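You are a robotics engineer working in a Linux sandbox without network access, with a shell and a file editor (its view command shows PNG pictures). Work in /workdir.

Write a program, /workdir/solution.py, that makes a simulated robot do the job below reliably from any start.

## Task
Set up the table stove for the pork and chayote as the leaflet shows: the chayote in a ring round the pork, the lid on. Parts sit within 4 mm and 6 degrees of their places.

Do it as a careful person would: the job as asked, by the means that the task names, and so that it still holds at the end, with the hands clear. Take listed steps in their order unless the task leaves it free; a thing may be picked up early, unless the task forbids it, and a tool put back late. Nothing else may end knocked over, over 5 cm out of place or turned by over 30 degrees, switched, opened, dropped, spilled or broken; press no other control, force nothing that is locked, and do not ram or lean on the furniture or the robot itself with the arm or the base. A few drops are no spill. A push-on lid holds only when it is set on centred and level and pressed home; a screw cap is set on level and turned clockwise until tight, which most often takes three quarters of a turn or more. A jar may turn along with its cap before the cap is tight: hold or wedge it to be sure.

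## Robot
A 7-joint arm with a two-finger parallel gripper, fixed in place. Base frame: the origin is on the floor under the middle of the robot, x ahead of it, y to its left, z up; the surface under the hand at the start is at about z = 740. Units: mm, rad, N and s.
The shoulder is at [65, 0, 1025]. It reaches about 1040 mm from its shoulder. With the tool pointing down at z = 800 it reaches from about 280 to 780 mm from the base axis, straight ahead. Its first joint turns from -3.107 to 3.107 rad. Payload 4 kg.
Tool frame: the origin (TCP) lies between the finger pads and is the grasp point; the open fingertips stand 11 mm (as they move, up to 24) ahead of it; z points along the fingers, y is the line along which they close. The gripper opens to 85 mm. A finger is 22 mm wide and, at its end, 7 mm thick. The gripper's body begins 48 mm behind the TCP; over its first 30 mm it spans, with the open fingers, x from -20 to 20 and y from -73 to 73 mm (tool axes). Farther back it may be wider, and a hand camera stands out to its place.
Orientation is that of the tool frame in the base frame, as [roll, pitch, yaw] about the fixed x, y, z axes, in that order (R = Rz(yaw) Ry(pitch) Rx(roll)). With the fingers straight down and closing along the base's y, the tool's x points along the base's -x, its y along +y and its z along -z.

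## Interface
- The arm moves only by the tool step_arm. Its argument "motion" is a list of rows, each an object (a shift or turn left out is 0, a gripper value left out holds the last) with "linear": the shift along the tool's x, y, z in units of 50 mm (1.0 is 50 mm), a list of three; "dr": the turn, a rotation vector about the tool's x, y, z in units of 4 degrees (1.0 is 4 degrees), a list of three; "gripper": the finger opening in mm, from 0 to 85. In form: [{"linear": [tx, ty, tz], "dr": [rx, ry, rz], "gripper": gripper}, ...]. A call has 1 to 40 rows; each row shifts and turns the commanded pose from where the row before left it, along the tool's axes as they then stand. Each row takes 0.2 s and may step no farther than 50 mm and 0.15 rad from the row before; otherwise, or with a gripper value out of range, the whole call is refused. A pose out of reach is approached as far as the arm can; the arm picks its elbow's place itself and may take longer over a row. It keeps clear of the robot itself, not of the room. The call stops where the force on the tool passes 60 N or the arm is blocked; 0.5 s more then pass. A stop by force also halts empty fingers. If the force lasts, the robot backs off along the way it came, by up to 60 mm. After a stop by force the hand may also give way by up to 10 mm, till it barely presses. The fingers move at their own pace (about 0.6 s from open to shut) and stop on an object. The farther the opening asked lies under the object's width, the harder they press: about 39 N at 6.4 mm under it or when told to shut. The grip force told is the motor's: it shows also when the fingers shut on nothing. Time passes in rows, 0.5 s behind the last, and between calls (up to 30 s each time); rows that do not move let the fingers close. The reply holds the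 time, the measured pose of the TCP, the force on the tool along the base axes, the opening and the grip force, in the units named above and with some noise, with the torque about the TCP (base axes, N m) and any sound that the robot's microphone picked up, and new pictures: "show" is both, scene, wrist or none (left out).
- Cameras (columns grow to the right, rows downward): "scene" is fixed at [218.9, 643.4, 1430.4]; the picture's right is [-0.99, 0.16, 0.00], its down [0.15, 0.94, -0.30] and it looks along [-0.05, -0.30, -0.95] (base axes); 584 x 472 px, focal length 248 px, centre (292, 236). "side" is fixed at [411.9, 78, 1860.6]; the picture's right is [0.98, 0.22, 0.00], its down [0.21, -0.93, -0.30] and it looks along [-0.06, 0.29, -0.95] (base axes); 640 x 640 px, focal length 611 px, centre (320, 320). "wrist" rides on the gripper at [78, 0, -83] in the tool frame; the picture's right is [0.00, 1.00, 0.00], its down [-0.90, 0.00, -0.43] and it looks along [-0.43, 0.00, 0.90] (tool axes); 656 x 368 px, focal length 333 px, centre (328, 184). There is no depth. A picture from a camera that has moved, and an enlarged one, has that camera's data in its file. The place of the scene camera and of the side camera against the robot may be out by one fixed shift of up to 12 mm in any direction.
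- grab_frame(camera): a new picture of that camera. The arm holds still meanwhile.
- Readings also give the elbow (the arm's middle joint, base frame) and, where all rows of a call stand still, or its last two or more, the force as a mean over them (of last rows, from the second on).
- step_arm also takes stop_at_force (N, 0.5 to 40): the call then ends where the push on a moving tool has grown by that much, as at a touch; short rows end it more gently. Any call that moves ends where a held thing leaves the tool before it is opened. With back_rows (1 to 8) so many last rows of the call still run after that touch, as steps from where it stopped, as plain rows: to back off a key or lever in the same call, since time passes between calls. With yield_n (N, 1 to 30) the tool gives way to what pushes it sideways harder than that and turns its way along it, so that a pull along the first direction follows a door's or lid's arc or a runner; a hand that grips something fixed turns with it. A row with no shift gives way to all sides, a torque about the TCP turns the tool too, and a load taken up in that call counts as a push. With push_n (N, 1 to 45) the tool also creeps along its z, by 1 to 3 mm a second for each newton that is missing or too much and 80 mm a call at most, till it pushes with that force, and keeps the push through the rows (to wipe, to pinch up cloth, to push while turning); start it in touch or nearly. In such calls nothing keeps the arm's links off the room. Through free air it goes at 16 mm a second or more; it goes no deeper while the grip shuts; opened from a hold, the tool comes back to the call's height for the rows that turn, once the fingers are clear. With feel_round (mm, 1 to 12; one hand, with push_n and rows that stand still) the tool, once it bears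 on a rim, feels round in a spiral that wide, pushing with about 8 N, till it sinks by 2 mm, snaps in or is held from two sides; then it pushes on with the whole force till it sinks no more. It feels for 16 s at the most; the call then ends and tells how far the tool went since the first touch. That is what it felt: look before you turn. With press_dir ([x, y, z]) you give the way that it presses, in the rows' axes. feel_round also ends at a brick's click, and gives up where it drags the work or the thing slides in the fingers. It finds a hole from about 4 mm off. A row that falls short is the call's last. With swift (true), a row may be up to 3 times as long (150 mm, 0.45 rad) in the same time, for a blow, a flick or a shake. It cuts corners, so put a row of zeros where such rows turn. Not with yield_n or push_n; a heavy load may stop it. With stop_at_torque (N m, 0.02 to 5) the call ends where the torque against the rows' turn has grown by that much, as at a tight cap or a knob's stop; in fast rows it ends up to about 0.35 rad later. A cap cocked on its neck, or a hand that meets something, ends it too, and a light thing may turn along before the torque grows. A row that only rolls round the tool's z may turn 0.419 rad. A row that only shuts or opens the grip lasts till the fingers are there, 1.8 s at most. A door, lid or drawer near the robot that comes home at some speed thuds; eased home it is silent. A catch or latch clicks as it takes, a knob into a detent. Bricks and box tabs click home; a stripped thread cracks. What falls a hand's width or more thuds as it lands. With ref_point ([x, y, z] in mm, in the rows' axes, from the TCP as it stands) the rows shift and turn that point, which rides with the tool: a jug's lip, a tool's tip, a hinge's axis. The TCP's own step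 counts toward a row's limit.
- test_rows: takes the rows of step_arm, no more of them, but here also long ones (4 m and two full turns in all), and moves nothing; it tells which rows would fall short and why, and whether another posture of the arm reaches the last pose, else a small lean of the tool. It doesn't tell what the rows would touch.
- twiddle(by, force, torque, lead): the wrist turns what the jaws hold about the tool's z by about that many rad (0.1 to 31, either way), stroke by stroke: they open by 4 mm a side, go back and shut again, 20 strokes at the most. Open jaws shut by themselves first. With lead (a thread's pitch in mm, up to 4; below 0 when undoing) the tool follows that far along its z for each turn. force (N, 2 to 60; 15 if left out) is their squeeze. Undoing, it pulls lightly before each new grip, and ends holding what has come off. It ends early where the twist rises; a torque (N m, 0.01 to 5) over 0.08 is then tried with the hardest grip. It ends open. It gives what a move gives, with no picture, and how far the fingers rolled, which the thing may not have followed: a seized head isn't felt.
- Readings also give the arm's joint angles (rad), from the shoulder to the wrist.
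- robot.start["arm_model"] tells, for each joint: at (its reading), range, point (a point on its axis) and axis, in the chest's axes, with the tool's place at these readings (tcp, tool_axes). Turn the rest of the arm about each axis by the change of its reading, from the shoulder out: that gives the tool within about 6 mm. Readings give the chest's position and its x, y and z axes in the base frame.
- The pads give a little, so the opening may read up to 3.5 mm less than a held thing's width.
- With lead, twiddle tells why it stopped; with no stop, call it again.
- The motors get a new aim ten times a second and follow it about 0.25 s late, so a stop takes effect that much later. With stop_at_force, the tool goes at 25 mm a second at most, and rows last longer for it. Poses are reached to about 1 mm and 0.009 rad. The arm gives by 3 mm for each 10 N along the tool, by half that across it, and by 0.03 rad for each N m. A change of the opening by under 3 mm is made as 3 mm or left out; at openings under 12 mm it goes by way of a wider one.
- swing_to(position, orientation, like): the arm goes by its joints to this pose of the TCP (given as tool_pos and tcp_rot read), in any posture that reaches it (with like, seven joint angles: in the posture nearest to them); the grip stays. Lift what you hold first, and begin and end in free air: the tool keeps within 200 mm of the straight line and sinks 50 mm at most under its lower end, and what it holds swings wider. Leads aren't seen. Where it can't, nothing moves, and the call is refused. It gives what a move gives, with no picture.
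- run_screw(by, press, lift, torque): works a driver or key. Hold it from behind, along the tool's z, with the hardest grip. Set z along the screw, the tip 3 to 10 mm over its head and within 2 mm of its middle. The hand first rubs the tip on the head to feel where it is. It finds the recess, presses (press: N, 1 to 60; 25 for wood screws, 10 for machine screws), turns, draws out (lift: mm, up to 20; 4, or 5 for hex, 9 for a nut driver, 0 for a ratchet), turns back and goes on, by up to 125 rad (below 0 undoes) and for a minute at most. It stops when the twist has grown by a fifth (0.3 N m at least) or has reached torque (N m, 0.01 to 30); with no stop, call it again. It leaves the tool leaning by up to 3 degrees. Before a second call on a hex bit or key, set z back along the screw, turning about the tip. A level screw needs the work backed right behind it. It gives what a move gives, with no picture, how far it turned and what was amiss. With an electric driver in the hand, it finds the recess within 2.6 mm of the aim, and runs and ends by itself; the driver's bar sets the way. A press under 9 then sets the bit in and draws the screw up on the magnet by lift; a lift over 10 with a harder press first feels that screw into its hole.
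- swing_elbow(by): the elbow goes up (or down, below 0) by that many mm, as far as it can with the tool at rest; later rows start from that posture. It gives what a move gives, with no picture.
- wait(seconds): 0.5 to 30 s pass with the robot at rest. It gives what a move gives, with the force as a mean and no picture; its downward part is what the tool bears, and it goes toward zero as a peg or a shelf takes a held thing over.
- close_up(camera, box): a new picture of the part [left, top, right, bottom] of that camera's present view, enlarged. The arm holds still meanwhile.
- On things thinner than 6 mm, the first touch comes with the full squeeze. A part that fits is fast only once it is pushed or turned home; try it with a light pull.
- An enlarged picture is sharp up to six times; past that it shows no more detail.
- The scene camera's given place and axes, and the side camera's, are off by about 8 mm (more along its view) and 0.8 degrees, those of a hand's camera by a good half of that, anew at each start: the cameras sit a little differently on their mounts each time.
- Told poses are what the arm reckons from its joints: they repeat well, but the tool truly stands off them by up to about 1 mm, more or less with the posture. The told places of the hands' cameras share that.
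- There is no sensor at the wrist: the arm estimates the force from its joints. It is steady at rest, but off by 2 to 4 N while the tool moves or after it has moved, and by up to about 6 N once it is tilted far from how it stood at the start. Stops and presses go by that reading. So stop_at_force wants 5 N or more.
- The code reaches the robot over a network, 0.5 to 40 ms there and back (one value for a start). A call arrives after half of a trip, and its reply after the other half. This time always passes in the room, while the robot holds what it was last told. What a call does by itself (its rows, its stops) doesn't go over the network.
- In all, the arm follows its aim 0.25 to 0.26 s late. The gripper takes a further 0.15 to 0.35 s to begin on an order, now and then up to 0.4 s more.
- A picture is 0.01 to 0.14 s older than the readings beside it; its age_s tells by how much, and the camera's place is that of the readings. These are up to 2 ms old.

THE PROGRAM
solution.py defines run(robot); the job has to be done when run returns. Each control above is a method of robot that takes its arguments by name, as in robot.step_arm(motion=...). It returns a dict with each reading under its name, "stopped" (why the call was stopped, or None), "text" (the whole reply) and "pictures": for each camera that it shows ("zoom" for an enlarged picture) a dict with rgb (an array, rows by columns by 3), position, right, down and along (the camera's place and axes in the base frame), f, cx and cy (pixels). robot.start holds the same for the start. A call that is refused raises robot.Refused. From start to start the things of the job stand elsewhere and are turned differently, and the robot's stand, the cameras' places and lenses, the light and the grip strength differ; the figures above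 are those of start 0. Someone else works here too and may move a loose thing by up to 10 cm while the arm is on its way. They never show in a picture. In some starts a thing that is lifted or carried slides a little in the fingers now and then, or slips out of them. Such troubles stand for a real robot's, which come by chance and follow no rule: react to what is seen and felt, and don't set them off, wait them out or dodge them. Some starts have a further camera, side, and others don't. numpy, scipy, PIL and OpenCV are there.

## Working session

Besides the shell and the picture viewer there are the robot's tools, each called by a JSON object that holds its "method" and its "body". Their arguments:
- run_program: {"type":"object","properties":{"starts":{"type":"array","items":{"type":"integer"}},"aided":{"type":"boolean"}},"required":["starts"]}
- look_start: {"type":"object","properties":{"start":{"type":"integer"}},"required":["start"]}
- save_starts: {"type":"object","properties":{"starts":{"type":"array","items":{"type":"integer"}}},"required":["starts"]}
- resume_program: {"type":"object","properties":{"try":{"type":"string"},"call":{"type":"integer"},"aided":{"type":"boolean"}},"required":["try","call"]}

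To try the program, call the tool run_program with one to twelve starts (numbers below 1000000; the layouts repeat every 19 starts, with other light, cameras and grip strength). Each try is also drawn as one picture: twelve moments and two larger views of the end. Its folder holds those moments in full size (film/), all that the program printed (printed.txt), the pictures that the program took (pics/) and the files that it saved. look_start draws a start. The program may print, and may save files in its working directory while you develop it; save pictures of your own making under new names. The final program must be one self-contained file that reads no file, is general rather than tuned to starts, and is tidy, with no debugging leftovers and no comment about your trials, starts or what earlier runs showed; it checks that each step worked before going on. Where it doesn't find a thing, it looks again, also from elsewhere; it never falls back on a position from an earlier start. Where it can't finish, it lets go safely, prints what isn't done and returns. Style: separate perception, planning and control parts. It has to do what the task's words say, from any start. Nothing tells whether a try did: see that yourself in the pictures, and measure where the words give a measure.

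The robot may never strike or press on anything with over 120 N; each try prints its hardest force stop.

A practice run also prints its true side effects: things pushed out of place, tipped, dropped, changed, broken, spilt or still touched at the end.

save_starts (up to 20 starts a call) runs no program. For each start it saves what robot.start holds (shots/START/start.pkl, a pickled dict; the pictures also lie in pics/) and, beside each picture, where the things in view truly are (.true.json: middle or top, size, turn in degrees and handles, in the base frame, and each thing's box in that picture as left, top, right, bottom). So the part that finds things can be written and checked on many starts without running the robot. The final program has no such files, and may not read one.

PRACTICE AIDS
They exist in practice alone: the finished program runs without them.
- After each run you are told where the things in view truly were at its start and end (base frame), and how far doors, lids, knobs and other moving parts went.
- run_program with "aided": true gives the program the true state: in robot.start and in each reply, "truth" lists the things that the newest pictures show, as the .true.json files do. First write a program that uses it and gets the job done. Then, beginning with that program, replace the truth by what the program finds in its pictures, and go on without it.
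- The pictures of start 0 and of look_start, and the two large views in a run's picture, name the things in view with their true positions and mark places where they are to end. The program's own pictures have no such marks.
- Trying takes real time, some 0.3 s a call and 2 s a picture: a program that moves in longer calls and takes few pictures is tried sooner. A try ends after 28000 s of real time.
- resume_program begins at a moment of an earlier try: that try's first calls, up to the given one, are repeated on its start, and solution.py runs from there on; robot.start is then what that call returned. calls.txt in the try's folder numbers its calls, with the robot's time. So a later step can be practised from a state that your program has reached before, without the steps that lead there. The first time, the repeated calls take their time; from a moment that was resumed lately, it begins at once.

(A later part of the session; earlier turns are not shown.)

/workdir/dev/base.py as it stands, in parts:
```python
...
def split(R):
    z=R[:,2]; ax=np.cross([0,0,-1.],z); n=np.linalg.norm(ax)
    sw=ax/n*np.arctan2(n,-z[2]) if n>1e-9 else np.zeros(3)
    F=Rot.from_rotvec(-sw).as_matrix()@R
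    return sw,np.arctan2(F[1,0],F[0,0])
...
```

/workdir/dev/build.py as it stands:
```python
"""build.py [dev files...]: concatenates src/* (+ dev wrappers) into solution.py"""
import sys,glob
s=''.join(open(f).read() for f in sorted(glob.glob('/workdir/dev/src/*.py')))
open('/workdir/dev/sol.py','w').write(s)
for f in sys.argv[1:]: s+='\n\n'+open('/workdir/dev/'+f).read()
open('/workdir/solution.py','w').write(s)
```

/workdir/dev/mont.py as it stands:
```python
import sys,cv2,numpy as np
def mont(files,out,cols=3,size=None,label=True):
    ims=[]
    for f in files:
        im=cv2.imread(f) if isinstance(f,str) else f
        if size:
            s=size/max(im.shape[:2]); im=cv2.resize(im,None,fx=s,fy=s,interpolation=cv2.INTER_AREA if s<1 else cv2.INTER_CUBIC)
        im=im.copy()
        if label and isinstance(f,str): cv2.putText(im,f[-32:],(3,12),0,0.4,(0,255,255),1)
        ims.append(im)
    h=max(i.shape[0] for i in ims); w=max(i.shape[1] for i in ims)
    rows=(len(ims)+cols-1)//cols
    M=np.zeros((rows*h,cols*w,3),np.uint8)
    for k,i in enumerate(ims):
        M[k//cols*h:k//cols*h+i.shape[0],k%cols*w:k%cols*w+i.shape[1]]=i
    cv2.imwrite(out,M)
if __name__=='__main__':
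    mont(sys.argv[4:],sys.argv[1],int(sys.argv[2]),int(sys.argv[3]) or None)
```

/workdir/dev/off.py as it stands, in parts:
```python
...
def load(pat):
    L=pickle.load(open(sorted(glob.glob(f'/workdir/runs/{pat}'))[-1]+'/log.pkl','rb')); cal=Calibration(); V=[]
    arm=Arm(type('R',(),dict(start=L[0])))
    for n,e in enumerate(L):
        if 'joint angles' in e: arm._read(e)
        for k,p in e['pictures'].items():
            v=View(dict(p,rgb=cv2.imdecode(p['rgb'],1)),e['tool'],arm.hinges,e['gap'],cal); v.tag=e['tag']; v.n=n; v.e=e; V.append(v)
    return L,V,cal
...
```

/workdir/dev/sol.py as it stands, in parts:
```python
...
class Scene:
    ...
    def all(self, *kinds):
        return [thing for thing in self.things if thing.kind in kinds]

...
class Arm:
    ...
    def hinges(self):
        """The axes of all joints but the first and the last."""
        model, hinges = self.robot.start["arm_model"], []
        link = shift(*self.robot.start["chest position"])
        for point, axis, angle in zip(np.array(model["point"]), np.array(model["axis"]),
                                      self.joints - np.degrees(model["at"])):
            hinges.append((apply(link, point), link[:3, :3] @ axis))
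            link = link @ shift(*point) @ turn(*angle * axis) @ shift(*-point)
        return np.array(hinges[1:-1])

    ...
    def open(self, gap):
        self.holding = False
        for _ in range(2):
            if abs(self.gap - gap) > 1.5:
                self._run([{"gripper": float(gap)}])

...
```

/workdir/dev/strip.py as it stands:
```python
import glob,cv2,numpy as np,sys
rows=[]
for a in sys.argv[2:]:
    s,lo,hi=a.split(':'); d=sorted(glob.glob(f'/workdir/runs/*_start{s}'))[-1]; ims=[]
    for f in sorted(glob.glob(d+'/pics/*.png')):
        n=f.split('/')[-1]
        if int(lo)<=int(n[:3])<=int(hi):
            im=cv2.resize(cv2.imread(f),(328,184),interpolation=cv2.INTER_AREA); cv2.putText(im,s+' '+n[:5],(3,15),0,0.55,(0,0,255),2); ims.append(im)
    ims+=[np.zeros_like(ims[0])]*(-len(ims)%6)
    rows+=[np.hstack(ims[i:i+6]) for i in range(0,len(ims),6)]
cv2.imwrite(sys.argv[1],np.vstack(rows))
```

View /tmp/s.png

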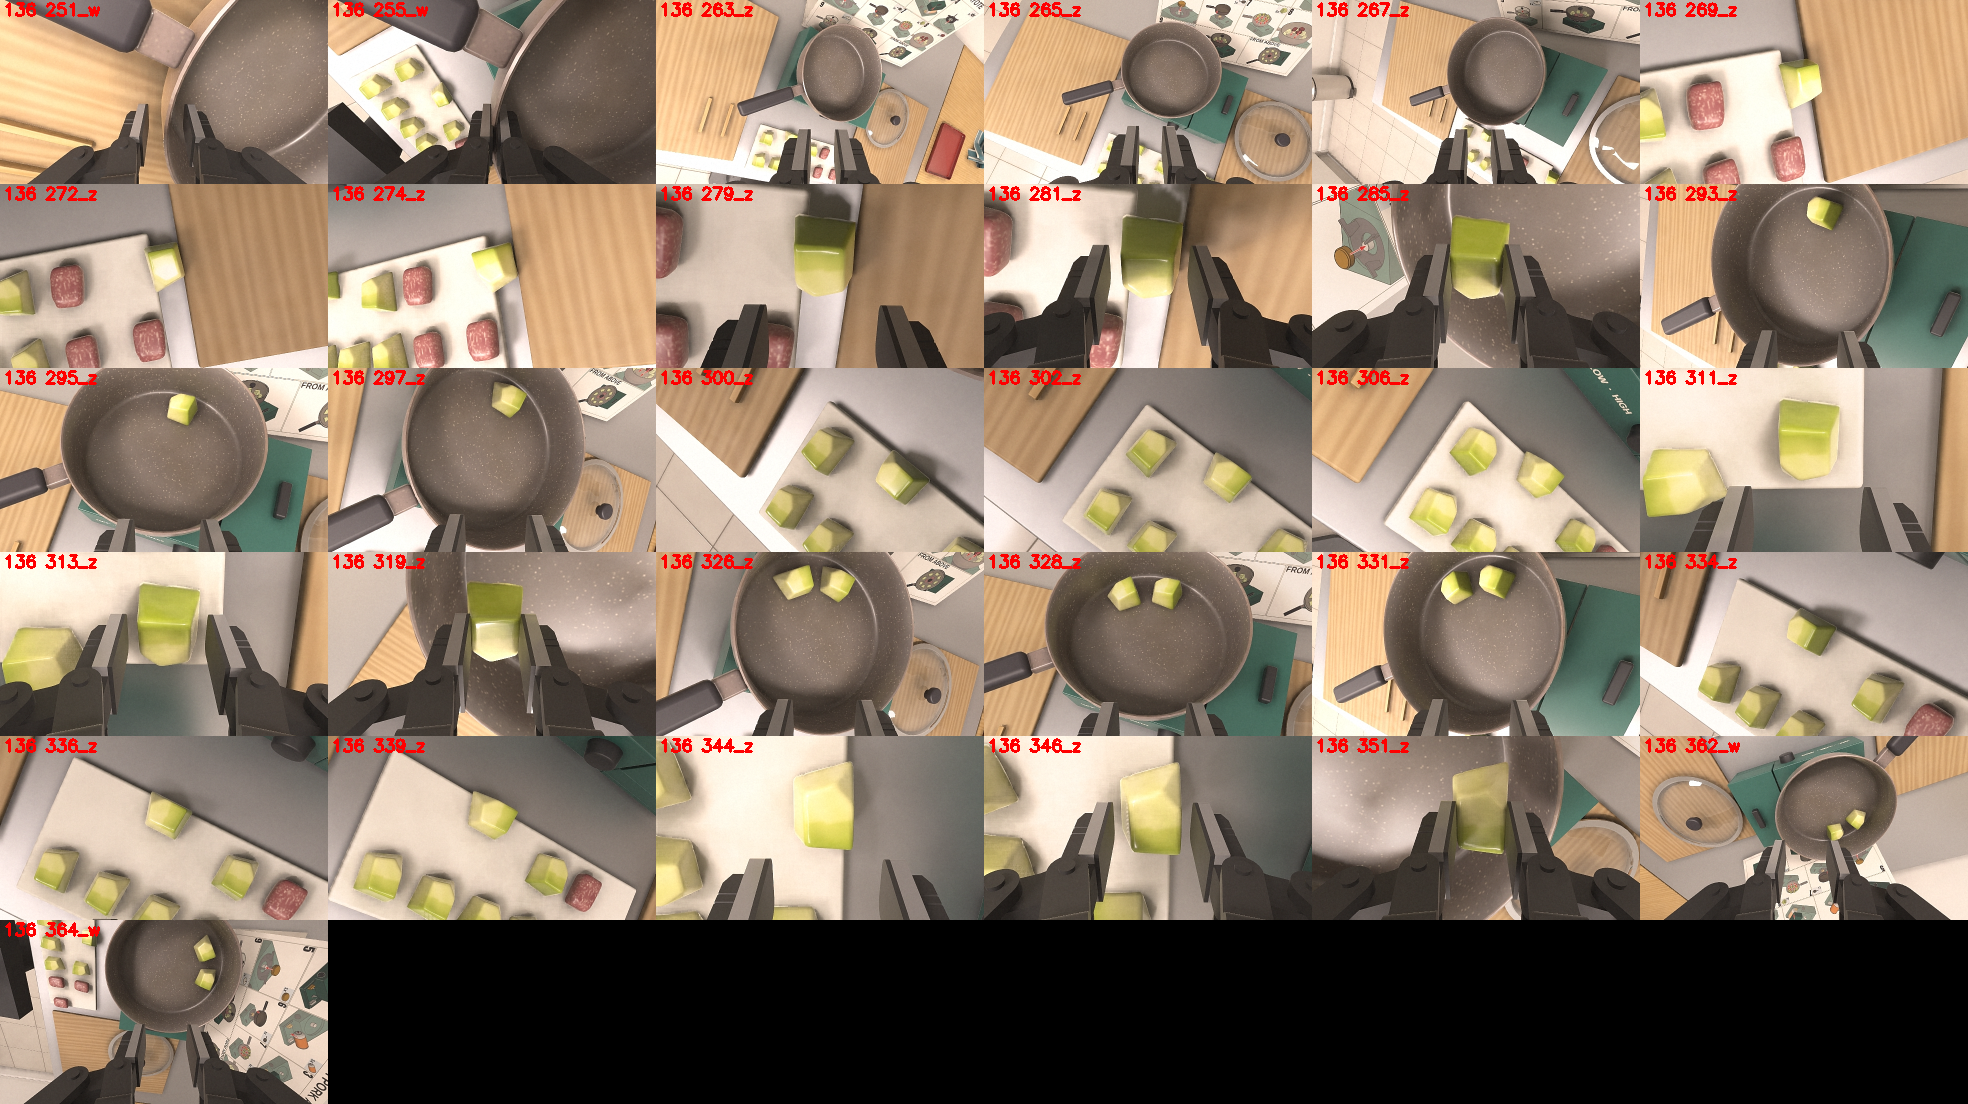

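```bash
cd /workdir/dev; cat > cov.py <<'E'
import glob,json,cv2,numpy as np,sys
d=sorted(glob.glob('/workdir/runs/023_start136'))[-1]; ims=[]
xs,ys=np.meshgrid(np.arange(460,700,1.),np.arange(110,-70,-1.)); P=np.dstack([xs,ys,np.full(xs.shape,823.)])
for f in sorted(glob.glob(d+'/pics/*.png')):
    n=f.split('/')[-1]
    if int(n[:3])<260: continue
    j=json.load(open(f[:-4]+'.json')); im=cv2.imread(f)
    R=np.array([j['right'],j['down'],j['along']]); L=(P-j['position'])@R.T
    u=L[...,:2]/np.maximum(L[...,2:],1)*j['f']+(j['cx'],j['cy'])
    ok=((u>0)&(u<im.shape[1::-1])).all(-1)
    if ok[30:70].mean()<0.6: continue
    o=cv2.remap(im,u.astype(np.float32),None,cv2.INTER_LINEAR); cv2.putText(o,n[:5],(3,170),0,0.55,(0,0,255),2); ims.append(o)
ims+=[np.zeros_like(ims[0])]*(-len(ims)%8)
cv2.imwrite('/tmp/s.png',np.vstack([np.hstack(ims[i:i+8]) for i in range(0,len(ims),8)]))
E
cat ../runs/023_start136/pics/331_zoom.json; python cov.py
```

```text
{"position": [619.7, 21.7, 1142.2], "right": [0.2652, -0.8425, -0.4688], "down": [-0.9223, -0.3633, 0.1312], "along": [-0.2809, 0.3976, -0.8735], "f": 490.3, "cx": 328.0, "cy": 259.1, "age_s": 0.04}
```

View /tmp/s.png

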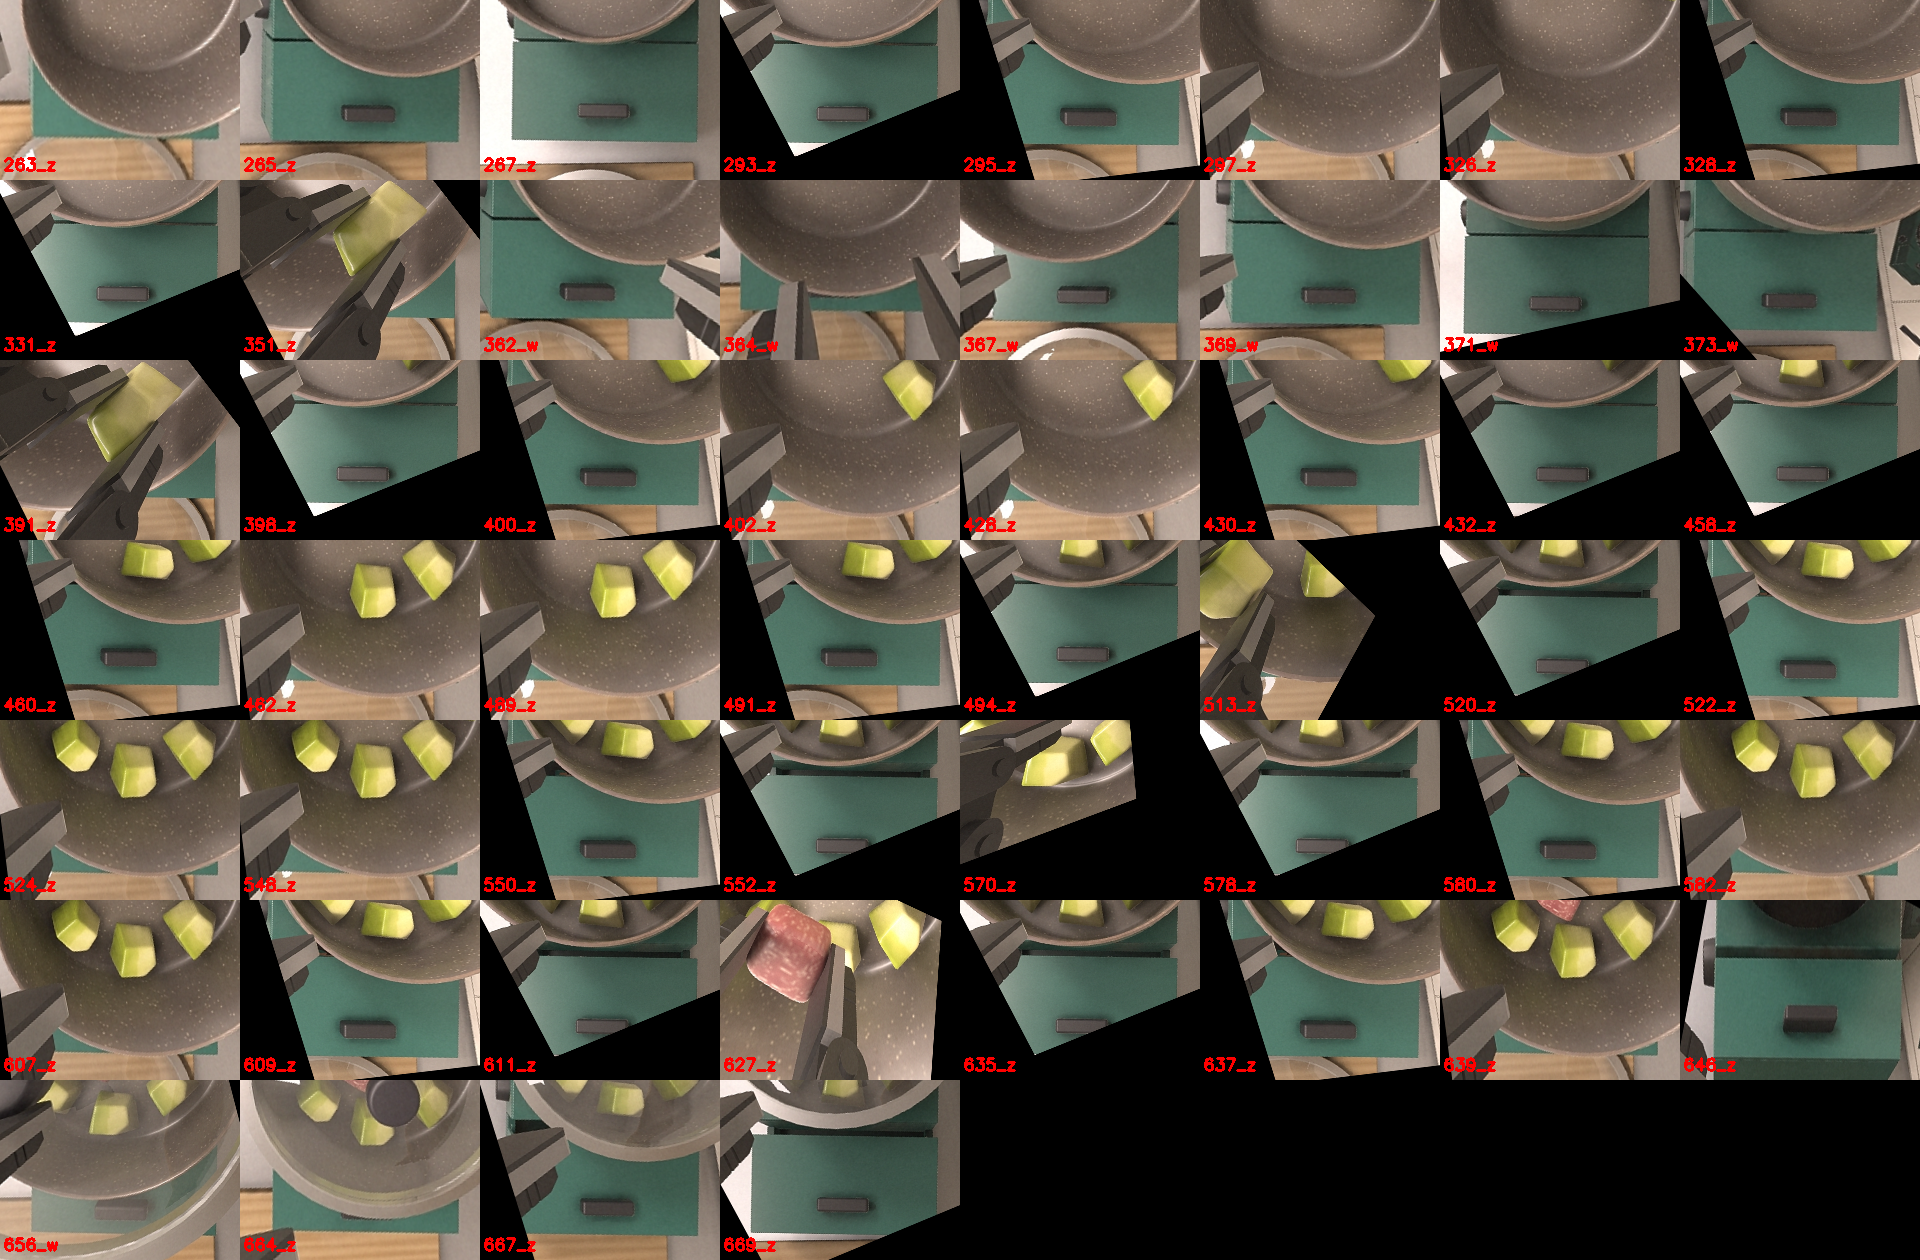

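```bash
cd /workdir/dev; python strip.py /tmp/s.png 136:489:524; python - <<'E'
import glob,json,numpy as np
for f in sorted(glob.glob('/workdir/runs/023_start136/pics/*.json')):
    n=f.split('/')[-1]
    if 489<=int(n[:3])<=524:
        j=json.load(open(f)); print(n,j['position'],j['along'],j['down'])
E
sed -n 440,480p ../runs/023_start136/calls.txt | tr '\n' ';'
```

```text
489_zoom.json [533.1, 299.9, 1141.5] [-0.0034, -0.487, -0.8733] [-0.9644, -0.2296, 0.1317]
491_zoom.json [437.6, 115.9, 1165.4] [0.2842, 0.0924, -0.9543] [-0.9113, -0.2835, -0.2988]
494_zoom.json [619.6, 21.3, 1142.0] [-0.2783, 0.3986, -0.8739] [-0.923, -0.3628, 0.1284]
496_zoom.json [414.7, -97.1, 1120.0] [-0.2678, 0.4084, -0.8726] [-0.9337, -0.3335, 0.1305]
498_zoom.json [377.1, 89.1, 1128.3] [-0.1781, -0.0523, -0.9826] [-0.9466, -0.2638, 0.1856]
501_zoom.json [312.6, 267.6, 1118.9] [-0.0164, -0.4905, -0.8713] [-0.9697, -0.2047, 0.1335]
507_zoom.json [358.9, 161.9, 923.5] [0.0205, -0.4297, -0.9028] [0.0501, -0.9014, 0.4301]
509_zoom.json [359.0, 161.7, 868.5] [0.0203, -0.4298, -0.9027] [0.0502, -0.9013, 0.4303]
513_zoom.json [581.7, 168.0, 1029.7] [-0.3031, -0.3082, -0.9018] [-0.625, -0.65, 0.4322]
520_zoom.json [620.8, 21.8, 1141.2] [-0.2823, 0.3982, -0.8728] [-0.9222, -0.3633, 0.1325]
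522_zoom.json [438.2, 116.7, 1166.0] [0.2878, 0.0875, -0.9537] [-0.9105, -0.2837, -0.3008]
524_zoom.json [532.5, 298.4, 1141.7] [-0.0026, -0.4853, -0.8744] [-0.9648, -0.2286, 0.1298]
440 925.6 s close_up;441 927.5 s step_arm;442 927.6 s close_up;443 929.8 s step_arm;444 936.5 s swing_to;445 936.5 s close_up;446 945.0 s step_arm;447 945.0 s close_up;448 947.2 s step_arm;449 947.2 s close_up;450 952.1 s step_arm;451 956.3 s swing_to;452 956.4 s close_up;453 962.2 s step_arm;454 968.0 s swing_to;455 969.2 s step_arm;456 971.7 s step_arm;457 971.7 s close_up;458 975.5 s step_arm;459 975.5 s close_up;460 976.9 s step_arm;461 978.8 s step_arm;462 983.4 s step_arm;463 983.4 s close_up;464 986.2 s step_arm;465 988.1 s step_arm;466 989.0 s step_arm;467 990.8 s step_arm;468 992.1 s step_arm;469 994.7 s step_arm;470 994.7 s close_up;471 996.7 s step_arm;472 996.8 s close_up;473 999.6 s step_arm;474 999.6 s close_up;475 1002.9 s step_arm;476 1003.0 s close_up;477 1005.3 s step_arm;478 1005.3 s close_up;479 1007.5 s step_arm;480 1007.5 s close_up;
```

View /tmp/s.png

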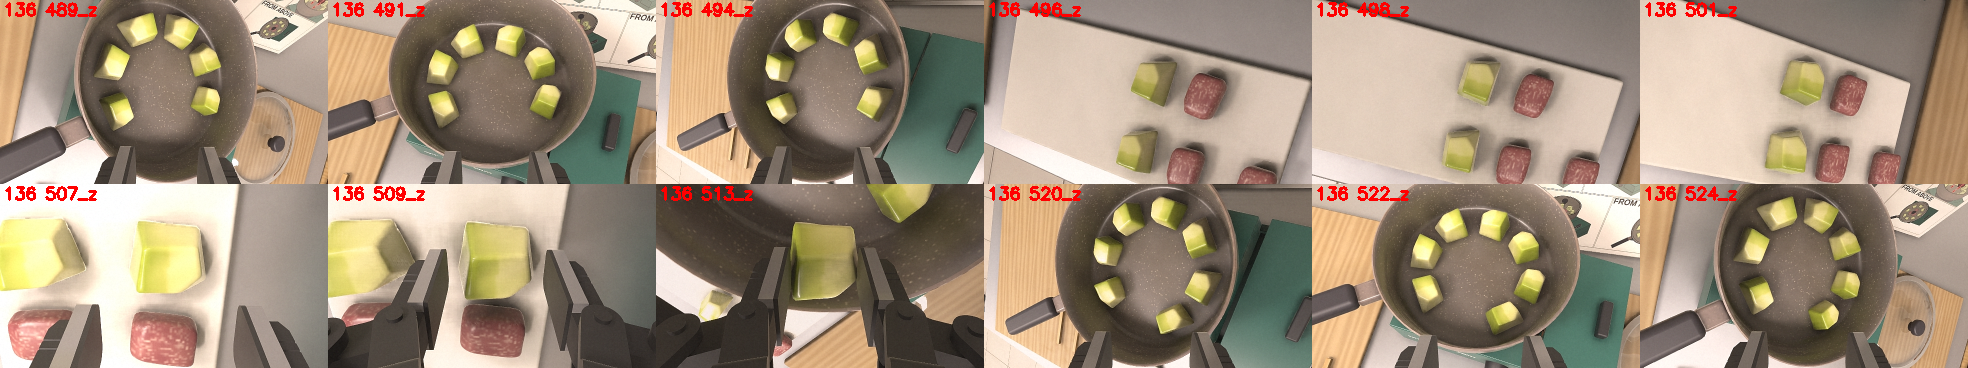

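```bash
cd /workdir/dev; python build.py logwrap.py trace.py; cat rep.py calls.py seg.sh
```

```text
"""rep.py NNN : compact report with a true verdict where the log has truth"""
import sys,re
from off import *
for d in sorted(glob.glob('/workdir/runs/%s*'%sys.argv[1])):
    T=open(d+'/dev.txt').read().splitlines(); print('==',d.split('/')[-1]); kind=''; o=[]; last=''
    for l in T:
        l=re.sub(r' +',' ',l).replace('[ ','[').replace(' ]',']').replace(' piece','')
        if 'TRANSFER' in l: kind=l.split('TRANSFER ')[1].split(' cost')[0].split()[-1][:4]
        m=re.search(r'=> misfit (\S+) (\S+)',l)
        if m: o.append((kind+':' if kind!=last else '')+m[1]+'/'+m[2]); last=kind
    print(' '.join(o))
    bad=[re.sub(r' +',' ',l)[:130] for l in T if re.search('!!|Trace|Error|END|Not done',l)]
    print('\n'.join(bad if len(bad)<17 else bad[:13]+['... %d more'%(len(bad)-15)]+bad[-2:]))
    L=pickle.load(open(d+'/log.pkl','rb')); tr=[e['truth'] for e in L if e.get('truth') and e['truth'][0]['name']=='table stove']
    if tr:
        tr=max(tr[-3:],key=len); P={}
        for t in tr:
            if t['name'] in KN: k,c=KN[t['name']]; P.setdefault(k,[]).append(upright(*t['centre'],t['yaw'])@shift(*-np.array(c)))
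        o=[]
        for k,gs in STEPS:
            m=[min(misfit(Thing(k,p),P[STOVE][0]@g) for g in gs) for p in P.get(k,[])]
            if m: o.append('%s %.1f/%.0f'%(k.name.replace(' piece','')[-4:],*np.max(m,0)))
        print('   TRUE worst:',*o,'| reach events',sum('out of reach' in e['text'] for e in L))
"""calls.py RUN a b [kind]: raw calls, with the true pose of a thing and of the stove"""
from off import *
import sys
L=pickle.load(open(f'/workdir/runs/{sys.argv[1]}/log.pkl','rb')); last=None
for n in range(int(sys.argv[2]),int(sys.argv[3])+1):
    e=L[n]
    if 'tool_pos' in e:
        p=np.array(e['tool_pos']); print(n,'t%.0f'%e['t'],e['call'][:4],*e['kw'].values() if e['call']=='step_arm' else '',p,'F',e['ft_force'],'g',e['finger_gap'],e['gripper_force'],(e['stopped'] or '')[:30])
    elif len(sys.argv)>4: print(n,'pic',[(t['name'][-6:],t['centre'],t['yaw'],t['tilt']) for t in e.get('truth') or [] if sys.argv[4] in t['name'] and norm(np.array(t['centre'])-e['tool'][:3,3])<(400 if 'piece' not in t['name'] else 90) or t['name']=='table stove'])
#!/bin/bash
# seg.sh RUN from to
awk -F'[# ]' -v a=$2 -v b=$3 '$2>=a && $2<=b' /workdir/runs/$1/dev.txt | sed -E 's/ +/ /g; s/\[ /[/g; s/ \]/]/g; s/ piece//' | cut -c1-150
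```

{"method": "run_program", "body": {"starts": [136,129,122], "aided": true}}

```text
start 136: the program ran to its end; ended at 1248 s after 625 calls; force stops 0; side effects: none; picture: runs/024_start136/film.png
truly, at the start (base frame, mm): table stove middle [568.0, 111.0, 784.0], turned -90.0 degrees; gas cartridge middle [361.0, 369.0, 783.0], turned -86.0 degrees; cartridge cover middle [451.0, -411.0, 779.0], turned -174.0 degrees; stove pan support middle [355.0, -161.0, 771.0], turned -89.0 degrees; brass burner head middle [587.0, -409.0, 756.0], turned 59.0 degrees; small deep pan middle [469.0, 525.0, 781.0], turned -86.0 degrees; raw chayote piece middle [360.0, 232.0, 764.0], turned 1.0 degrees; raw chayote piece middle [296.0, 231.0, 764.0], turned 9.0 degrees; raw chayote piece middle [382.0, 164.0, 764.0], turned 94.0 degrees; raw chayote piece middle [297.0, 182.0, 764.0], turned 2.0 degrees; raw chayote piece middle [370.0, -51.0, 764.0], turned -170.0 degrees; raw chayote piece middle [298.0, 133.0, 764.0], turned -6.0 degrees; raw chayote piece middle [364.0, 86.0, 764.0], turned 2.0 degrees; raw chayote piece middle [300.0, 84.0, 764.0], turned 9.0 degrees; pork collar piece middle [364.0, 37.0, 759.0], turned -7.0 degrees; pork collar piece middle [300.0, 35.0, 759.0], turned 2.0 degrees
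truly, at the end (base frame, mm): table stove middle [568.0, 111.0, 784.0], turned -90.0 degrees; gas cartridge middle [575.0, 16.0, 785.0], turned -90.0 degrees; cartridge cover middle [574.0, 17.0, 806.0], turned -90.0 degrees; stove pan support middle [576.0, 162.0, 831.0], turned 0.0 degrees; brass burner head middle [576.0, 161.0, 828.0], turned 143.0 degrees; small deep pan middle [533.0, 214.0, 883.0], turned -140.0 degrees; raw chayote piece middle [624.0, 210.0, 871.0], turned 134.0 degrees; raw chayote piece middle [578.0, 228.0, 871.0], turned 180.0 degrees; raw chayote piece middle [624.0, 114.0, 871.0], turned 43.0 degrees; raw chayote piece middle [576.0, 95.0, 871.0], turned -1.0 degrees; raw chayote piece middle [644.0, 162.0, 871.0], turned 89.0 degrees; raw chayote piece middle [529.0, 209.0, 871.0], turned -136.0 degrees; raw chayote piece middle [529.0, 114.0, 871.0], turned -47.0 degrees; raw chayote piece middle [511.0, 162.0, 871.0], turned -90.0 degrees; pork collar piece middle [603.0, 161.0, 866.0], turned 89.0 degrees; pork collar piece middle [563.0, 138.0, 866.0], turned -32.0 degrees

start 129: the program ran to its end; ended at 1400 s after 700 calls; force stops 0; side effects: none; picture: runs/024_start129/film.png
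truly, at the start (base frame, mm): table stove middle [553.0, 51.0, 784.0], turned -92.0 degrees; gas cartridge middle [350.0, 312.0, 783.0], turned -92.0 degrees; cartridge cover middle [336.0, -451.0, 780.0], turned 29.0 degrees; stove pan support middle [361.0, -215.0, 771.0], turned -90.0 degrees; brass burner head middle [480.0, -428.0, 758.0], turned 172.0 degrees; small deep pan middle [584.0, 469.0, 781.0], turned 173.0 degrees; raw chayote piece middle [376.0, 178.0, 764.0], turned 0.0 degrees; raw chayote piece middle [312.0, 178.0, 764.0], turned 8.0 degrees; raw chayote piece middle [376.0, 129.0, 764.0], turned -8.0 degrees; raw chayote piece middle [246.0, -93.0, 753.0], turned -94.0 degrees; raw chayote piece middle [376.0, 80.0, 764.0], turned 8.0 degrees; raw chayote piece middle [304.0, 104.0, 764.0], turned 112.0 degrees; raw chayote piece middle [376.0, 31.0, 764.0], turned 0.0 degrees; raw chayote piece middle [265.0, 35.0, 759.0], turned -83.0 degrees; pork collar piece middle [376.0, -18.0, 759.0], turned -8.0 degrees; pork collar piece middle [312.0, -18.0, 759.0], turned 0.0 degrees
truly, at the end (base frame, mm): table stove middle [553.0, 51.0, 784.0], turned -92.0 degrees; gas cartridge middle [558.0, -45.0, 785.0], turned -92.0 degrees; cartridge cover middle [557.0, -43.0, 806.0], turned -92.0 degrees; stove pan support middle [563.0, 100.0, 831.0], turned -2.0 degrees; brass burner head middle [562.0, 101.0, 828.0], turned -145.0 degrees; small deep pan middle [521.0, 154.0, 883.0], turned -142.0 degrees; raw chayote piece middle [565.0, 167.0, 871.0], turned 177.0 degrees; raw chayote piece middle [612.0, 147.0, 871.0], turned 131.0 degrees; raw chayote piece middle [561.0, 33.0, 871.0], turned -3.0 degrees; raw chayote piece middle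 [496.0, 101.0, 871.0], turned -93.0 degrees; raw chayote piece middle [516.0, 149.0, 871.0], turned -136.0 degrees; raw chayote piece middle [610.0, 52.0, 871.0], turned 43.0 degrees; raw chayote piece middle [632.0, 98.0, 871.0], turned 88.0 degrees; raw chayote piece middle [513.0, 52.0, 871.0], turned -50.0 degrees; pork collar piece middle [590.0, 99.0, 866.0], turned 88.0 degrees; pork collar piece middle [549.0, 77.0, 866.0], turned -32.0 degrees

start 122: the program ran to its end; ended at 1227 s after 630 calls; force stops 0; side effects: none; picture: runs/024_start122/film.png
truly, at the start (base frame, mm): table stove middle [430.0, 571.0, 784.0], turned -39.0 degrees; gas cartridge middle [210.0, 602.0, 773.0], turned -51.0 degrees; cartridge cover middle [620.0, 103.0, 782.0], turned -43.0 degrees; stove pan support middle [469.0, 220.0, 771.0], turned -43.0 degrees; brass burner head middle [810.0, 253.0, 758.0], turned 52.0 degrees; small deep pan middle [55.0, 814.0, 781.0], turned -45.0 degrees; raw chayote piece middle [217.0, 537.0, 764.0], turned 42.0 degrees; raw chayote piece middle [169.0, 494.0, 764.0], turned 50.0 degrees; raw chayote piece middle [249.0, 500.0, 764.0], turned 34.0 degrees; raw chayote piece middle [202.0, 457.0, 764.0], turned 42.0 degrees; raw chayote piece middle [282.0, 464.0, 764.0], turned 50.0 degrees; raw chayote piece middle [234.0, 421.0, 764.0], turned 34.0 degrees; raw chayote piece middle [314.0, 428.0, 764.0], turned 42.0 degrees; raw chayote piece middle [267.0, 385.0, 764.0], turned 49.0 degrees; pork collar piece middle [347.0, 391.0, 759.0], turned 34.0 degrees; pork collar piece middle [336.0, 304.0, 759.0], turned -98.0 degrees
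truly, at the end (base frame, mm): table stove middle [430.0, 571.0, 784.0], turned -39.0 degrees; gas cartridge middle [509.0, 516.0, 785.0], turned 141.0 degrees; cartridge cover middle [519.0, 508.0, 806.0], turned -39.0 degrees; stove pan support middle [396.0, 608.0, 831.0], turned 51.0 degrees; brass burner head middle [397.0, 608.0, 828.0], turned 106.0 degrees; small deep pan middle [329.0, 607.0, 883.0], turned -90.0 degrees; raw chayote piece middle [354.0, 553.0, 871.0], turned -40.0 degrees; raw chayote piece middle [440.0, 659.0, 871.0], turned 139.0 degrees; raw chayote piece middle [404.0, 539.0, 871.0], turned 5.0 degrees; raw chayote piece middle [390.0, 673.0, 871.0], turned -176.0 degrees; raw chayote piece middle [328.0, 600.0, 871.0], turned -85.0 degrees; raw chayote piece middle [464.0, 614.0, 871.0], turned 94.0 degrees; raw chayote piece middle [449.0, 563.0, 871.0], turned 50.0 degrees; raw chayote piece middle [344.0, 648.0, 871.0], turned -131.0 degrees; pork collar piece middle [414.0, 628.0, 866.0], turned 142.0 degrees; pork collar piece middle [370.0, 611.0, 866.0], turned -100.0 degrees
```

```bash
cd /workdir/dev; cat > mv.py <<'E'
"""mv.py RUN..: moves of placed cover / things that move while not held"""
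from off import *
import sys
for r in sys.argv[1:]:
  for d in sorted(glob.glob(f'/workdir/runs/{r}')):
    L=pickle.load(open(d+'/log.pkl','rb')); last=None; t=0; print('==',d.split('/')[-1])
    for n,e in enumerate(L):
        t=e.get('t',t)
        for u in e.get('truth') or []:
            if u['name']=='cartridge cover':
                c=np.array(u['centre'])
                if last is not None and norm(c-last[1])>1.5 and abs(last[1][2]-806)<2 and abs(c[2]-806)<3: print(' ',last[0],'->',n,'t',t,last[1],c,u['yaw'],e['call'],e['tag'],'tool',e['tool'][:3,3],'gap',e['gap'])
                last=(n,c)
E
python mv.py '024_*' '020_*' '019_*' '018_*' | tr '\n' ' ' | sed 's/==/\n/g' | awk 'NF>1'; python rep.py 024
```

```text
 024_start122   172 -> 173 t 324.7 [508. 517. 806.] [519. 508. 806.] -39.0 step_arm transfer tool [392.1 602.3 849.4] gap 54.0 
== 024_start122
cart:0.9/0.0 cove:0.9/0.2 supp:0.7/0.1 head:0.7/0.0 pan:1.1/0.5 chay:0.6/0.4 2.0/0.9 1.1/0.2 2.1/1.4 1.6/0.1 0.7/5.6 0.9/0.5 1.0/0.3 1.3/0.2 pork:0.5/1.1 0.5/0.9 0.4/0.3 lid:0.6/0.0
#197 !! transfer raised Slipped() stopped in row 5: the held thing left the tool; the commanded pose is now the measured one 0.0 1
#200 !! search pan [ 74.3 737.1 955.5]
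#227 !! transfer raised Slipped() stopped in row 11: the held thing left the tool; the commanded pose is now the measured one 0.0 
#230 !! search pan [137.1 638.6 965.3]
#627 END t 1226.6 cpu 185 pics 218
   TRUE worst: idge 1.0/180 over 15.3/0 port 0.5/0 head 1.5/0 pan 1.3/1 yote 2.7/2 pork 1.7/1 | reach events 3
== 024_start129
cart:1.1/0.1 cove:0.8/0.3 supp:0.7/0.0 head:0.4/0.0 pan:2.8/0.6 1.3/0.1 chay:0.9/1.4 0.7/1.2 0.8/0.2 1.5/0.9 0.8/0.7 0.7/1.6 1.2/2.9 1.7/0.9 pork:0.2/0.9 0.5/0.8 0.5/0.4 lid:1.2/0.5
#496 !! staged True chayote piece [304.1 104. 764. ] y-153.5 t96.7
#517 !! put back
#530 !! stove [560.9 50.6 739.7] y-91.7 t0.0
#530 !! staged False chayote piece [305.9 101.1 762.9] y-154.4 t94.4
#558 !! staged True chayote piece [311.5 178.9 764.4] y-0.1 t0.4
#700 END t 1399.7 cpu 156 pics 234
   TRUE worst: idge 2.4/0 over 0.4/0 port 1.5/0 head 0.4/0 pan 0.8/0 yote 2.8/3 pork 1.8/0 | reach events 2
== 024_start136
cart:1.1/0.2 cove:1.1/0.1 supp:1.1/0.4 head:0.6/0.0 pan:1.9/0.2 chay:0.7/0.1 0.4/0.4 1.3/1.9 1.8/0.6 1.7/1.3 0.8/0.4 1.2/1.2 2.6/1.1 2.6/1.1 2.5/0.4 pork:0.5/0.1 0.7/1.9 0.2/1.4 lid:0.9/0.0
#625 END t 1247.9 cpu 144 pics 211
   TRUE worst: idge 1.4/0 over 1.1/0 port 1.4/0 head 1.0/0 pan 1.9/0 yote 3.8/2 pork 1.5/2 | reach events 0
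```

```bash
cd /workdir/dev; python - <<'E'
from off import *
L=pickle.load(open('/workdir/runs/024_start122/log.pkl','rb'))
for n in range(164,182):
    e=L[n]; c=[(u['centre'],u['yaw']) for u in e.get('truth') or [] if u['name'] in('cartridge cover',)]
    print(n,e.get('t'),e['call'],e['kw'] if e['call']=='step_arm' else '',e['tool'][:3,3],'x',e['tool'][:3,0].round(2),e.get('ft_force'),e['gap'],c,(e.get('stopped') or '')[:50], [l for l in e['text'].splitlines() if 'sound' in l or 'click' in l or 'thud' in l])
print(L[173]['text'][:900])
print([k for k in L[173]])
print([u for u in L[173]['truth'] if u['name']=='cartridge cover'])
E
bash seg.sh 024_start122 150 182
```

```text
164 None grab_frame  [785.8 253.  830.8] x [0.9 0.  0.3] None 71.5 [([508.0, 517.0, 806.0], -39.0)]  []
165 307.3 step_arm {'motion': 15, 'stop_at_force': 7.0} [803.4 252.3 777.3] x [ 0.9 -0.   0.3] [-0.4, 0.0, -0.7] 71.5 [([508.0, 517.0, 806.0], -39.0)]  []
166 None grab_frame  [803.4 252.3 777.3] x [ 0.9 -0.   0.3] None 71.5 [([508.0, 517.0, 806.0], -39.0)]  []
167 309.1 step_arm {'motion': 1} [803.3 252.3 777.3] x [ 0.9 -0.   0.3] [-0.8, -0.4, -0.4] 54.4 [([508.0, 517.0, 806.0], -39.0)]  []
168 311.0 step_arm {'motion': 7} [792.8 253.5 830.8] x [ 0.9 -0.   0.3] [0.4, 0.5, -0.6] 54.0 [([508.0, 517.0, 806.0], -39.0)]  []
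169 317.3 step_arm {'motion': 29} [385.  593.1 900.3] x [0.6 0.7 0.3] [-0.7, 0.4, -1.3] 54.0 [([508.0, 517.0, 806.0], -39.0)]  []
170 None grab_frame  [385.  593.1 900.3] x [0.6 0.7 0.3] None 54.0 [([508.0, 517.0, 806.0], -39.0)]  []
171 319.9 step_arm {'motion': 9, 'stop_at_force': 7.0} [391.5 601.2 870.4] x [0.6 0.7 0.3] [0.0, -1.0, -1.0] 54.0 [([508.0, 517.0, 806.0], -39.0)]  []
172 323.1 step_arm {'motion': 13, 'stop_at_force': 8} [392.  602.3 849.5] x [0.6 0.7 0.3] [-0.7, -0.8, 0.7] 54.0 [([508.0, 517.0, 806.0], -39.0)] stopped in row 13: the force on the tool changed b []
173 324.7 step_arm {'motion': 5, 'stop_at_force': 8} [392.1 602.3 849.4] x [0.6 0.7 0.3] [-0.9, -0.4, 0.1] 54.0 [([519.0, 508.0, 806.0], -39.0)] stopped in row 5: the force on the tool changed by []
174 325.8 step_arm {'motion': 1} [392.1 602.3 849.3] x [0.6 0.7 0.3] [-0.8, -0.1, -0.2] 61.2 [([519.0, 508.0, 806.0], -39.0)]  []
175 327.5 step_arm {'motion': 6} [380.2 588.2 900.6] x [0.6 0.7 0.3] [-0.7, 0.4, -0.2] 61.2 [([519.0, 508.0, 806.0], -39.0)]  []
176 329.0 step_arm {'motion': 5} [ 379.5  587.7 1030.6] x [0.6 0.7 0.3] [-1.4, -0.9, 0.6] 61.2 [([519.0, 508.0, 806.0], -39.0)]  []
177 331.5 step_arm {'motion': 6} [ 279.9  617.4 1029.1] x [0.3 0.9 0.3] [-0.3, -0.7, -1.1] 61.2 [([519.0, 508.0, 806.0], -39.0)]  []
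178 None close_up  [ 279.9  617.4 1029.1] x [0.3 0.9 0.3] None 61.2 [([519.0, 508.0, 806.0], -39.0)]  []
179 334.7 step_arm {'motion': 7} [ 313.1  456.  1029.6] x [0.3 0.6 0.7] [0.8, -1.5, 0.1] 61.2 [([519.0, 508.0, 806.0], -39.0)]  []
180 None close_up  [ 313.1  456.  1029.6] x [0.3 0.6 0.7] None 61.2 [([519.0, 508.0, 806.0], -39.0)]  []
181 337.3 step_arm {'motion': 7} [ 466.4  513.3 1030.2] x [0.6 0.8 0.3] [-3.3, -0.9, 0.0] 61.2 [([519.0, 508.0, 806.0], -39.0)]  []
t: 324.7
tool_pos: [392.1, 602.3, 849.4]
tcp_rot: [3.14, -0.352, 0.885]
ft_force: [-0.9, -0.4, 0.1]
ft_torque: [0.1, -0.18, -0.1]
finger_gap: 54.0
gripper_force: 22.8
joint angles: [0.97, 0.866, -0.253, 1.265, 0.415, 0.716, -0.49]
elbow: [245.1, 260.0, 1299.2]
joints allow a turn about the tool's z of: [3.491, -4.014]
chest position: [0.1, -0.2, 1024.8]
chest axes: [[1.0, 0.0, 0.0], [0.0, 1.0, 0.0], [0.0, 0.0, 1.0]]
stopped in row 5: the force on the tool changed by as much as was asked; the commanded pose now lies on the row's line, as far along as the tool got
['stopped', 'text', 't', 'tool_pos', 'tcp_rot', 'ft_force', 'ft_torque', 'finger_gap', 'gripper_force', 'joint angles', 'elbow', "joints allow a turn about the tool's z of", 'chest position', 'chest axes', 'stopped in row 5', 'truth', 'tag', 'call', 'kw', 'tool', 'gap', 'pictures']
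[{'name': 'cartridge cover', 'centre': [519.0, 508.0, 806.0], 'size': [98.0, 185.0, 64.0], 'yaw': -39.0, 'tilt': 0, 'foot_top_z': [774.0, 838.0]}]
#154 stands stove 0.86 [-0.1 0.1 -0. -0. 0. -0.]
#154 inspect pan support [59] [395.6 608.1 810.2] y140.8 t0.0 ERR [0. -0.1 0.2] yaw -0.2 tilt 0/0
#154 => misfit 0.7 0.1 [-0.6 0.3 0.5] ERR [0. -0.1 0.2] yaw -0.2 tilt 0/0 [59] 
#160 inspect burner head [87] [809.6 253.4 750.1] y-0.0 t0.0 ERR [-0.3 -0.1 0.1] yaw -0.0 tilt 0/0
#160 TRANSFER burner head cost 8.0/4.2 w 55.0 open 72 lean 18/18 reach 697/606 [-6.2 0. 28.6] 55.0
#164 glance burner 0.87 [-0.1 0.2 -0.2 0. 0.1 0.]
#166 glance burner 0.75 [-0.1 -0.1 -0. 0. 0. 0.]
#167 close 0.0 -> 54.4 23.8
#170 glance burner 0.90 [-0.4 -0.8 -2.5 0.3 1.8 0.]
#170 put change [-0.6 -0. -1.5 -0.1 1.8 0.3] hold ERR [0.4 0.2 0.7] yaw 0.4 tilt 2/2
#173 set_down [0.6 0.8 0.4] 54.0 22.8 [-0.9, -0.4, 0.1]
#182 stands stove 0.84 [-0.2 -0. 0. -0. 0. 0.]
#182 inspect burner head [76] [396.3 608.2 819.7] y0.0 t0.0 ERR [-0.2 -0.1 -0.3] yaw -0.0 tilt 0/0
#182 => misfit 0.7 0.0 [-0.1 0.7 0.1] ERR [-0.2 -0.1 -0.3] yaw -0.0 tilt 0/0 [76] 
```

```bash
cd /workdir/dev
cat > mv2.py <<'E'
from off import *
import sys
for r in sys.argv[1:]:
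  for d in sorted(glob.glob(f'/workdir/runs/{r}')):
    L=pickle.load(open(d+'/log.pkl','rb')); last=None; out=[]
    for n,e in enumerate(L):
        T=e.get('truth') or []
        if len(T)!=16 or T[0]['name']!='table stove': continue
        names=[u['name'] for u in T]; C=np.array([u['centre'] for u in T]); tool=e['tool'][:3,3]
        if last and last[0]==names:
            for k in np.nonzero(norm(C-last[1],axis=1)>3)[0]:
                lim=220 if 'deep pan' in names[k] else 90
                if norm(last[1][k]-last[2])>lim or (norm(C[k]-tool)>lim and e['gap']>20 and not e.get('stopped')):
                    out.append('#%d %s %.0fmm z%.0f d%.0f'%(n,names[k].replace(' piece','').split()[-1],norm(C[k]-last[1][k]),last[1][k][2],norm(C[k]-tool)))
        last=(names,C,tool)
    if out: print(d.split('/')[-1],'; '.join(out[:8]))
E
python mv2.py '017_*' '018_*' '019_*' '020_*' '024_*'; grep -h "inspect cartridge cover" ../runs/0{19,20,24}_*/dev.txt | grep -E " 77[0-9]\.?[0-9 ]?\]" | sed -E 's/.*cover \[([0-9, ]+)\].*/\1/' | sort -n | tr '\n' ' '
```

```text
017_start10 #121 cover 30mm z782 d70
018_start14 #177 head 93mm z758 d95
019_start44 #123 cover 45mm z782 d119
019_start56 #154 support 31mm z771 d92
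020_start77 #142 support 93mm z771 d101
020_start83 #154 support 41mm z771 d121
024_start122 #173 cover 14mm z806 d164
60 66 76 79 79 80 80 81 81 81 82 82 82 84 84 84 84 84 85 85 86 86 87 90 
```

```bash
cd /workdir/dev; grep -v "step_arm$\|close_up$\|grab_frame$\|swing_to$" ../runs/023_start129/calls.txt | head; cat ../runs/023_start129/printed.txt; ls ../runs/023_start129/pics/*.png | xargs -n1 basename | sed 's/_zoom.png/z/;s/_wrist.png/w/' | tr '\n' ' '; echo; ls ../runs/024_start129/pics/*.png | xargs -n1 basename | sed 's/_zoom.png/z/;s/_wrist.png/w/' | tr '\n' ' '
```

```text
The stove is set up; each part was measured in its place.
000_scene.png 000_side.png 000w 004w 006w 009w 011w 013w 016w 018w 022w 026w 028w 030w 033w 036w 038w 041w 043w 046w 048w 051z 053z 057z 059z 063z 066z 068z 070z 074z 077z 079z 083z 085z 088z 090z 092z 094z 098z 102z 104z 108z 110z 113z 116z 119z 121z 124z 128w 130w 135w 145z 148z 150z 153z 155z 157z 161w 164w 168w 177z 179z 182z 184z 186z 189z 194w 198z 200z 202z 204w 207w 209w 211z 213z 216z 220w 222w 226w 235z 237z 239z 241z 244z 247z 251w 254w 258w 267z 269z 271z 273z 275z 277z 282w 284w 288w 297z 299z 301z 303z 305z 308z 313z 315z 319z 328z 330z 332z 335z 337z 340z 345z 347z 351z 359z 361z 363z 365z 367z 369z 374z 376z 380z 387z 389z 391z 394z 396z 399z 404z 406z 412z 419z 421z 424z 426z 428z 432z 437z 439z 443z 450z 452z 455z 457z 459z 461z 465z 467z 471z 479z 481z 484z 486z 489z 491z 494z 496z 503z 512w 514w 516w 518w 520w 524w 526z 529z 531z 535z 537z 544z 551z 553z 555z 557z 559z 562z 566z 568z 573z 580z 582z 584z 586z 588z 590z 594z 596z 600z 608z 610z 612z 614z 616z 619z 624z 626z 630z 638z 640z 642z 644z 647z 649z 653z 655z 659z 666z 668z 671z 673z 675z 678z 682z 684z 688z 695z 697z 699z 701z 703z 706z 711z 713z 717z 724z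 726z 728z 730z 732z 735z 739w 741w 745w 754z 756z 758z 
000_scene.png 000_side.png 000w 004w 006w 009w 011w 013w 016w 018w 022w 026w 028w 030w 033w 036w 038w 041w 043w 045w 048w 051z 055z 057z 060z 062z 066z 068z 073z 075z 078z 080z 084z 086z 088z 090z 093z 095z 099z 101z 103z 107z 109z 113z 115z 118z 120z 123z 127w 129w 134w 143z 146z 148z 151z 153z 155z 159w 162w 166w 175z 177z 180z 182z 184z 187z 192w 194w 198w 207z 209z 212z 214z 216z 219z 224w 226w 230w 239z 241z 243z 246z 248z 250z 254w 256w 261w 269z 271z 273z 276z 278z 280z 284w 286w 290w 298z 300z 302z 304z 306z 308z 313z 315z 319z 328z 330z 332z 334z 336z 339z 344z 346z 350z 358z 360z 362z 364z 366z 369z 375z 377z 381z 388z 390z 392z 396z 398z 401z 406z 408z 414z 421z 423z 426z 429z 431z 434z 439z 441z 445z 453z 455z 457z 459z 461z 463z 467z 469z 474z 481z 483z 486z 488z 491z 493z 498z 500z 506z 513z 515z 518z 520z 522z 525z 529z 531z 535z 542z 544z 547z 549z 551z 554z 557z 559z 571w 573w 576w 578w 580w 582w 584z 586z 588z 592z 594z 599z 607z 609z 611z 613z 615z 617z 622z 624z 628z 635z 637z 639z 642z 644z 647z 651z 653z 657z 665z 667z 669z 671z 673z 677z 681z 683z 687z 694z 696z 698z 700z 702z 705z 709z 711z 716z 723z 725z 727z 729z 731z 734z 738w 740w 744w 753z 755z 757z 
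```

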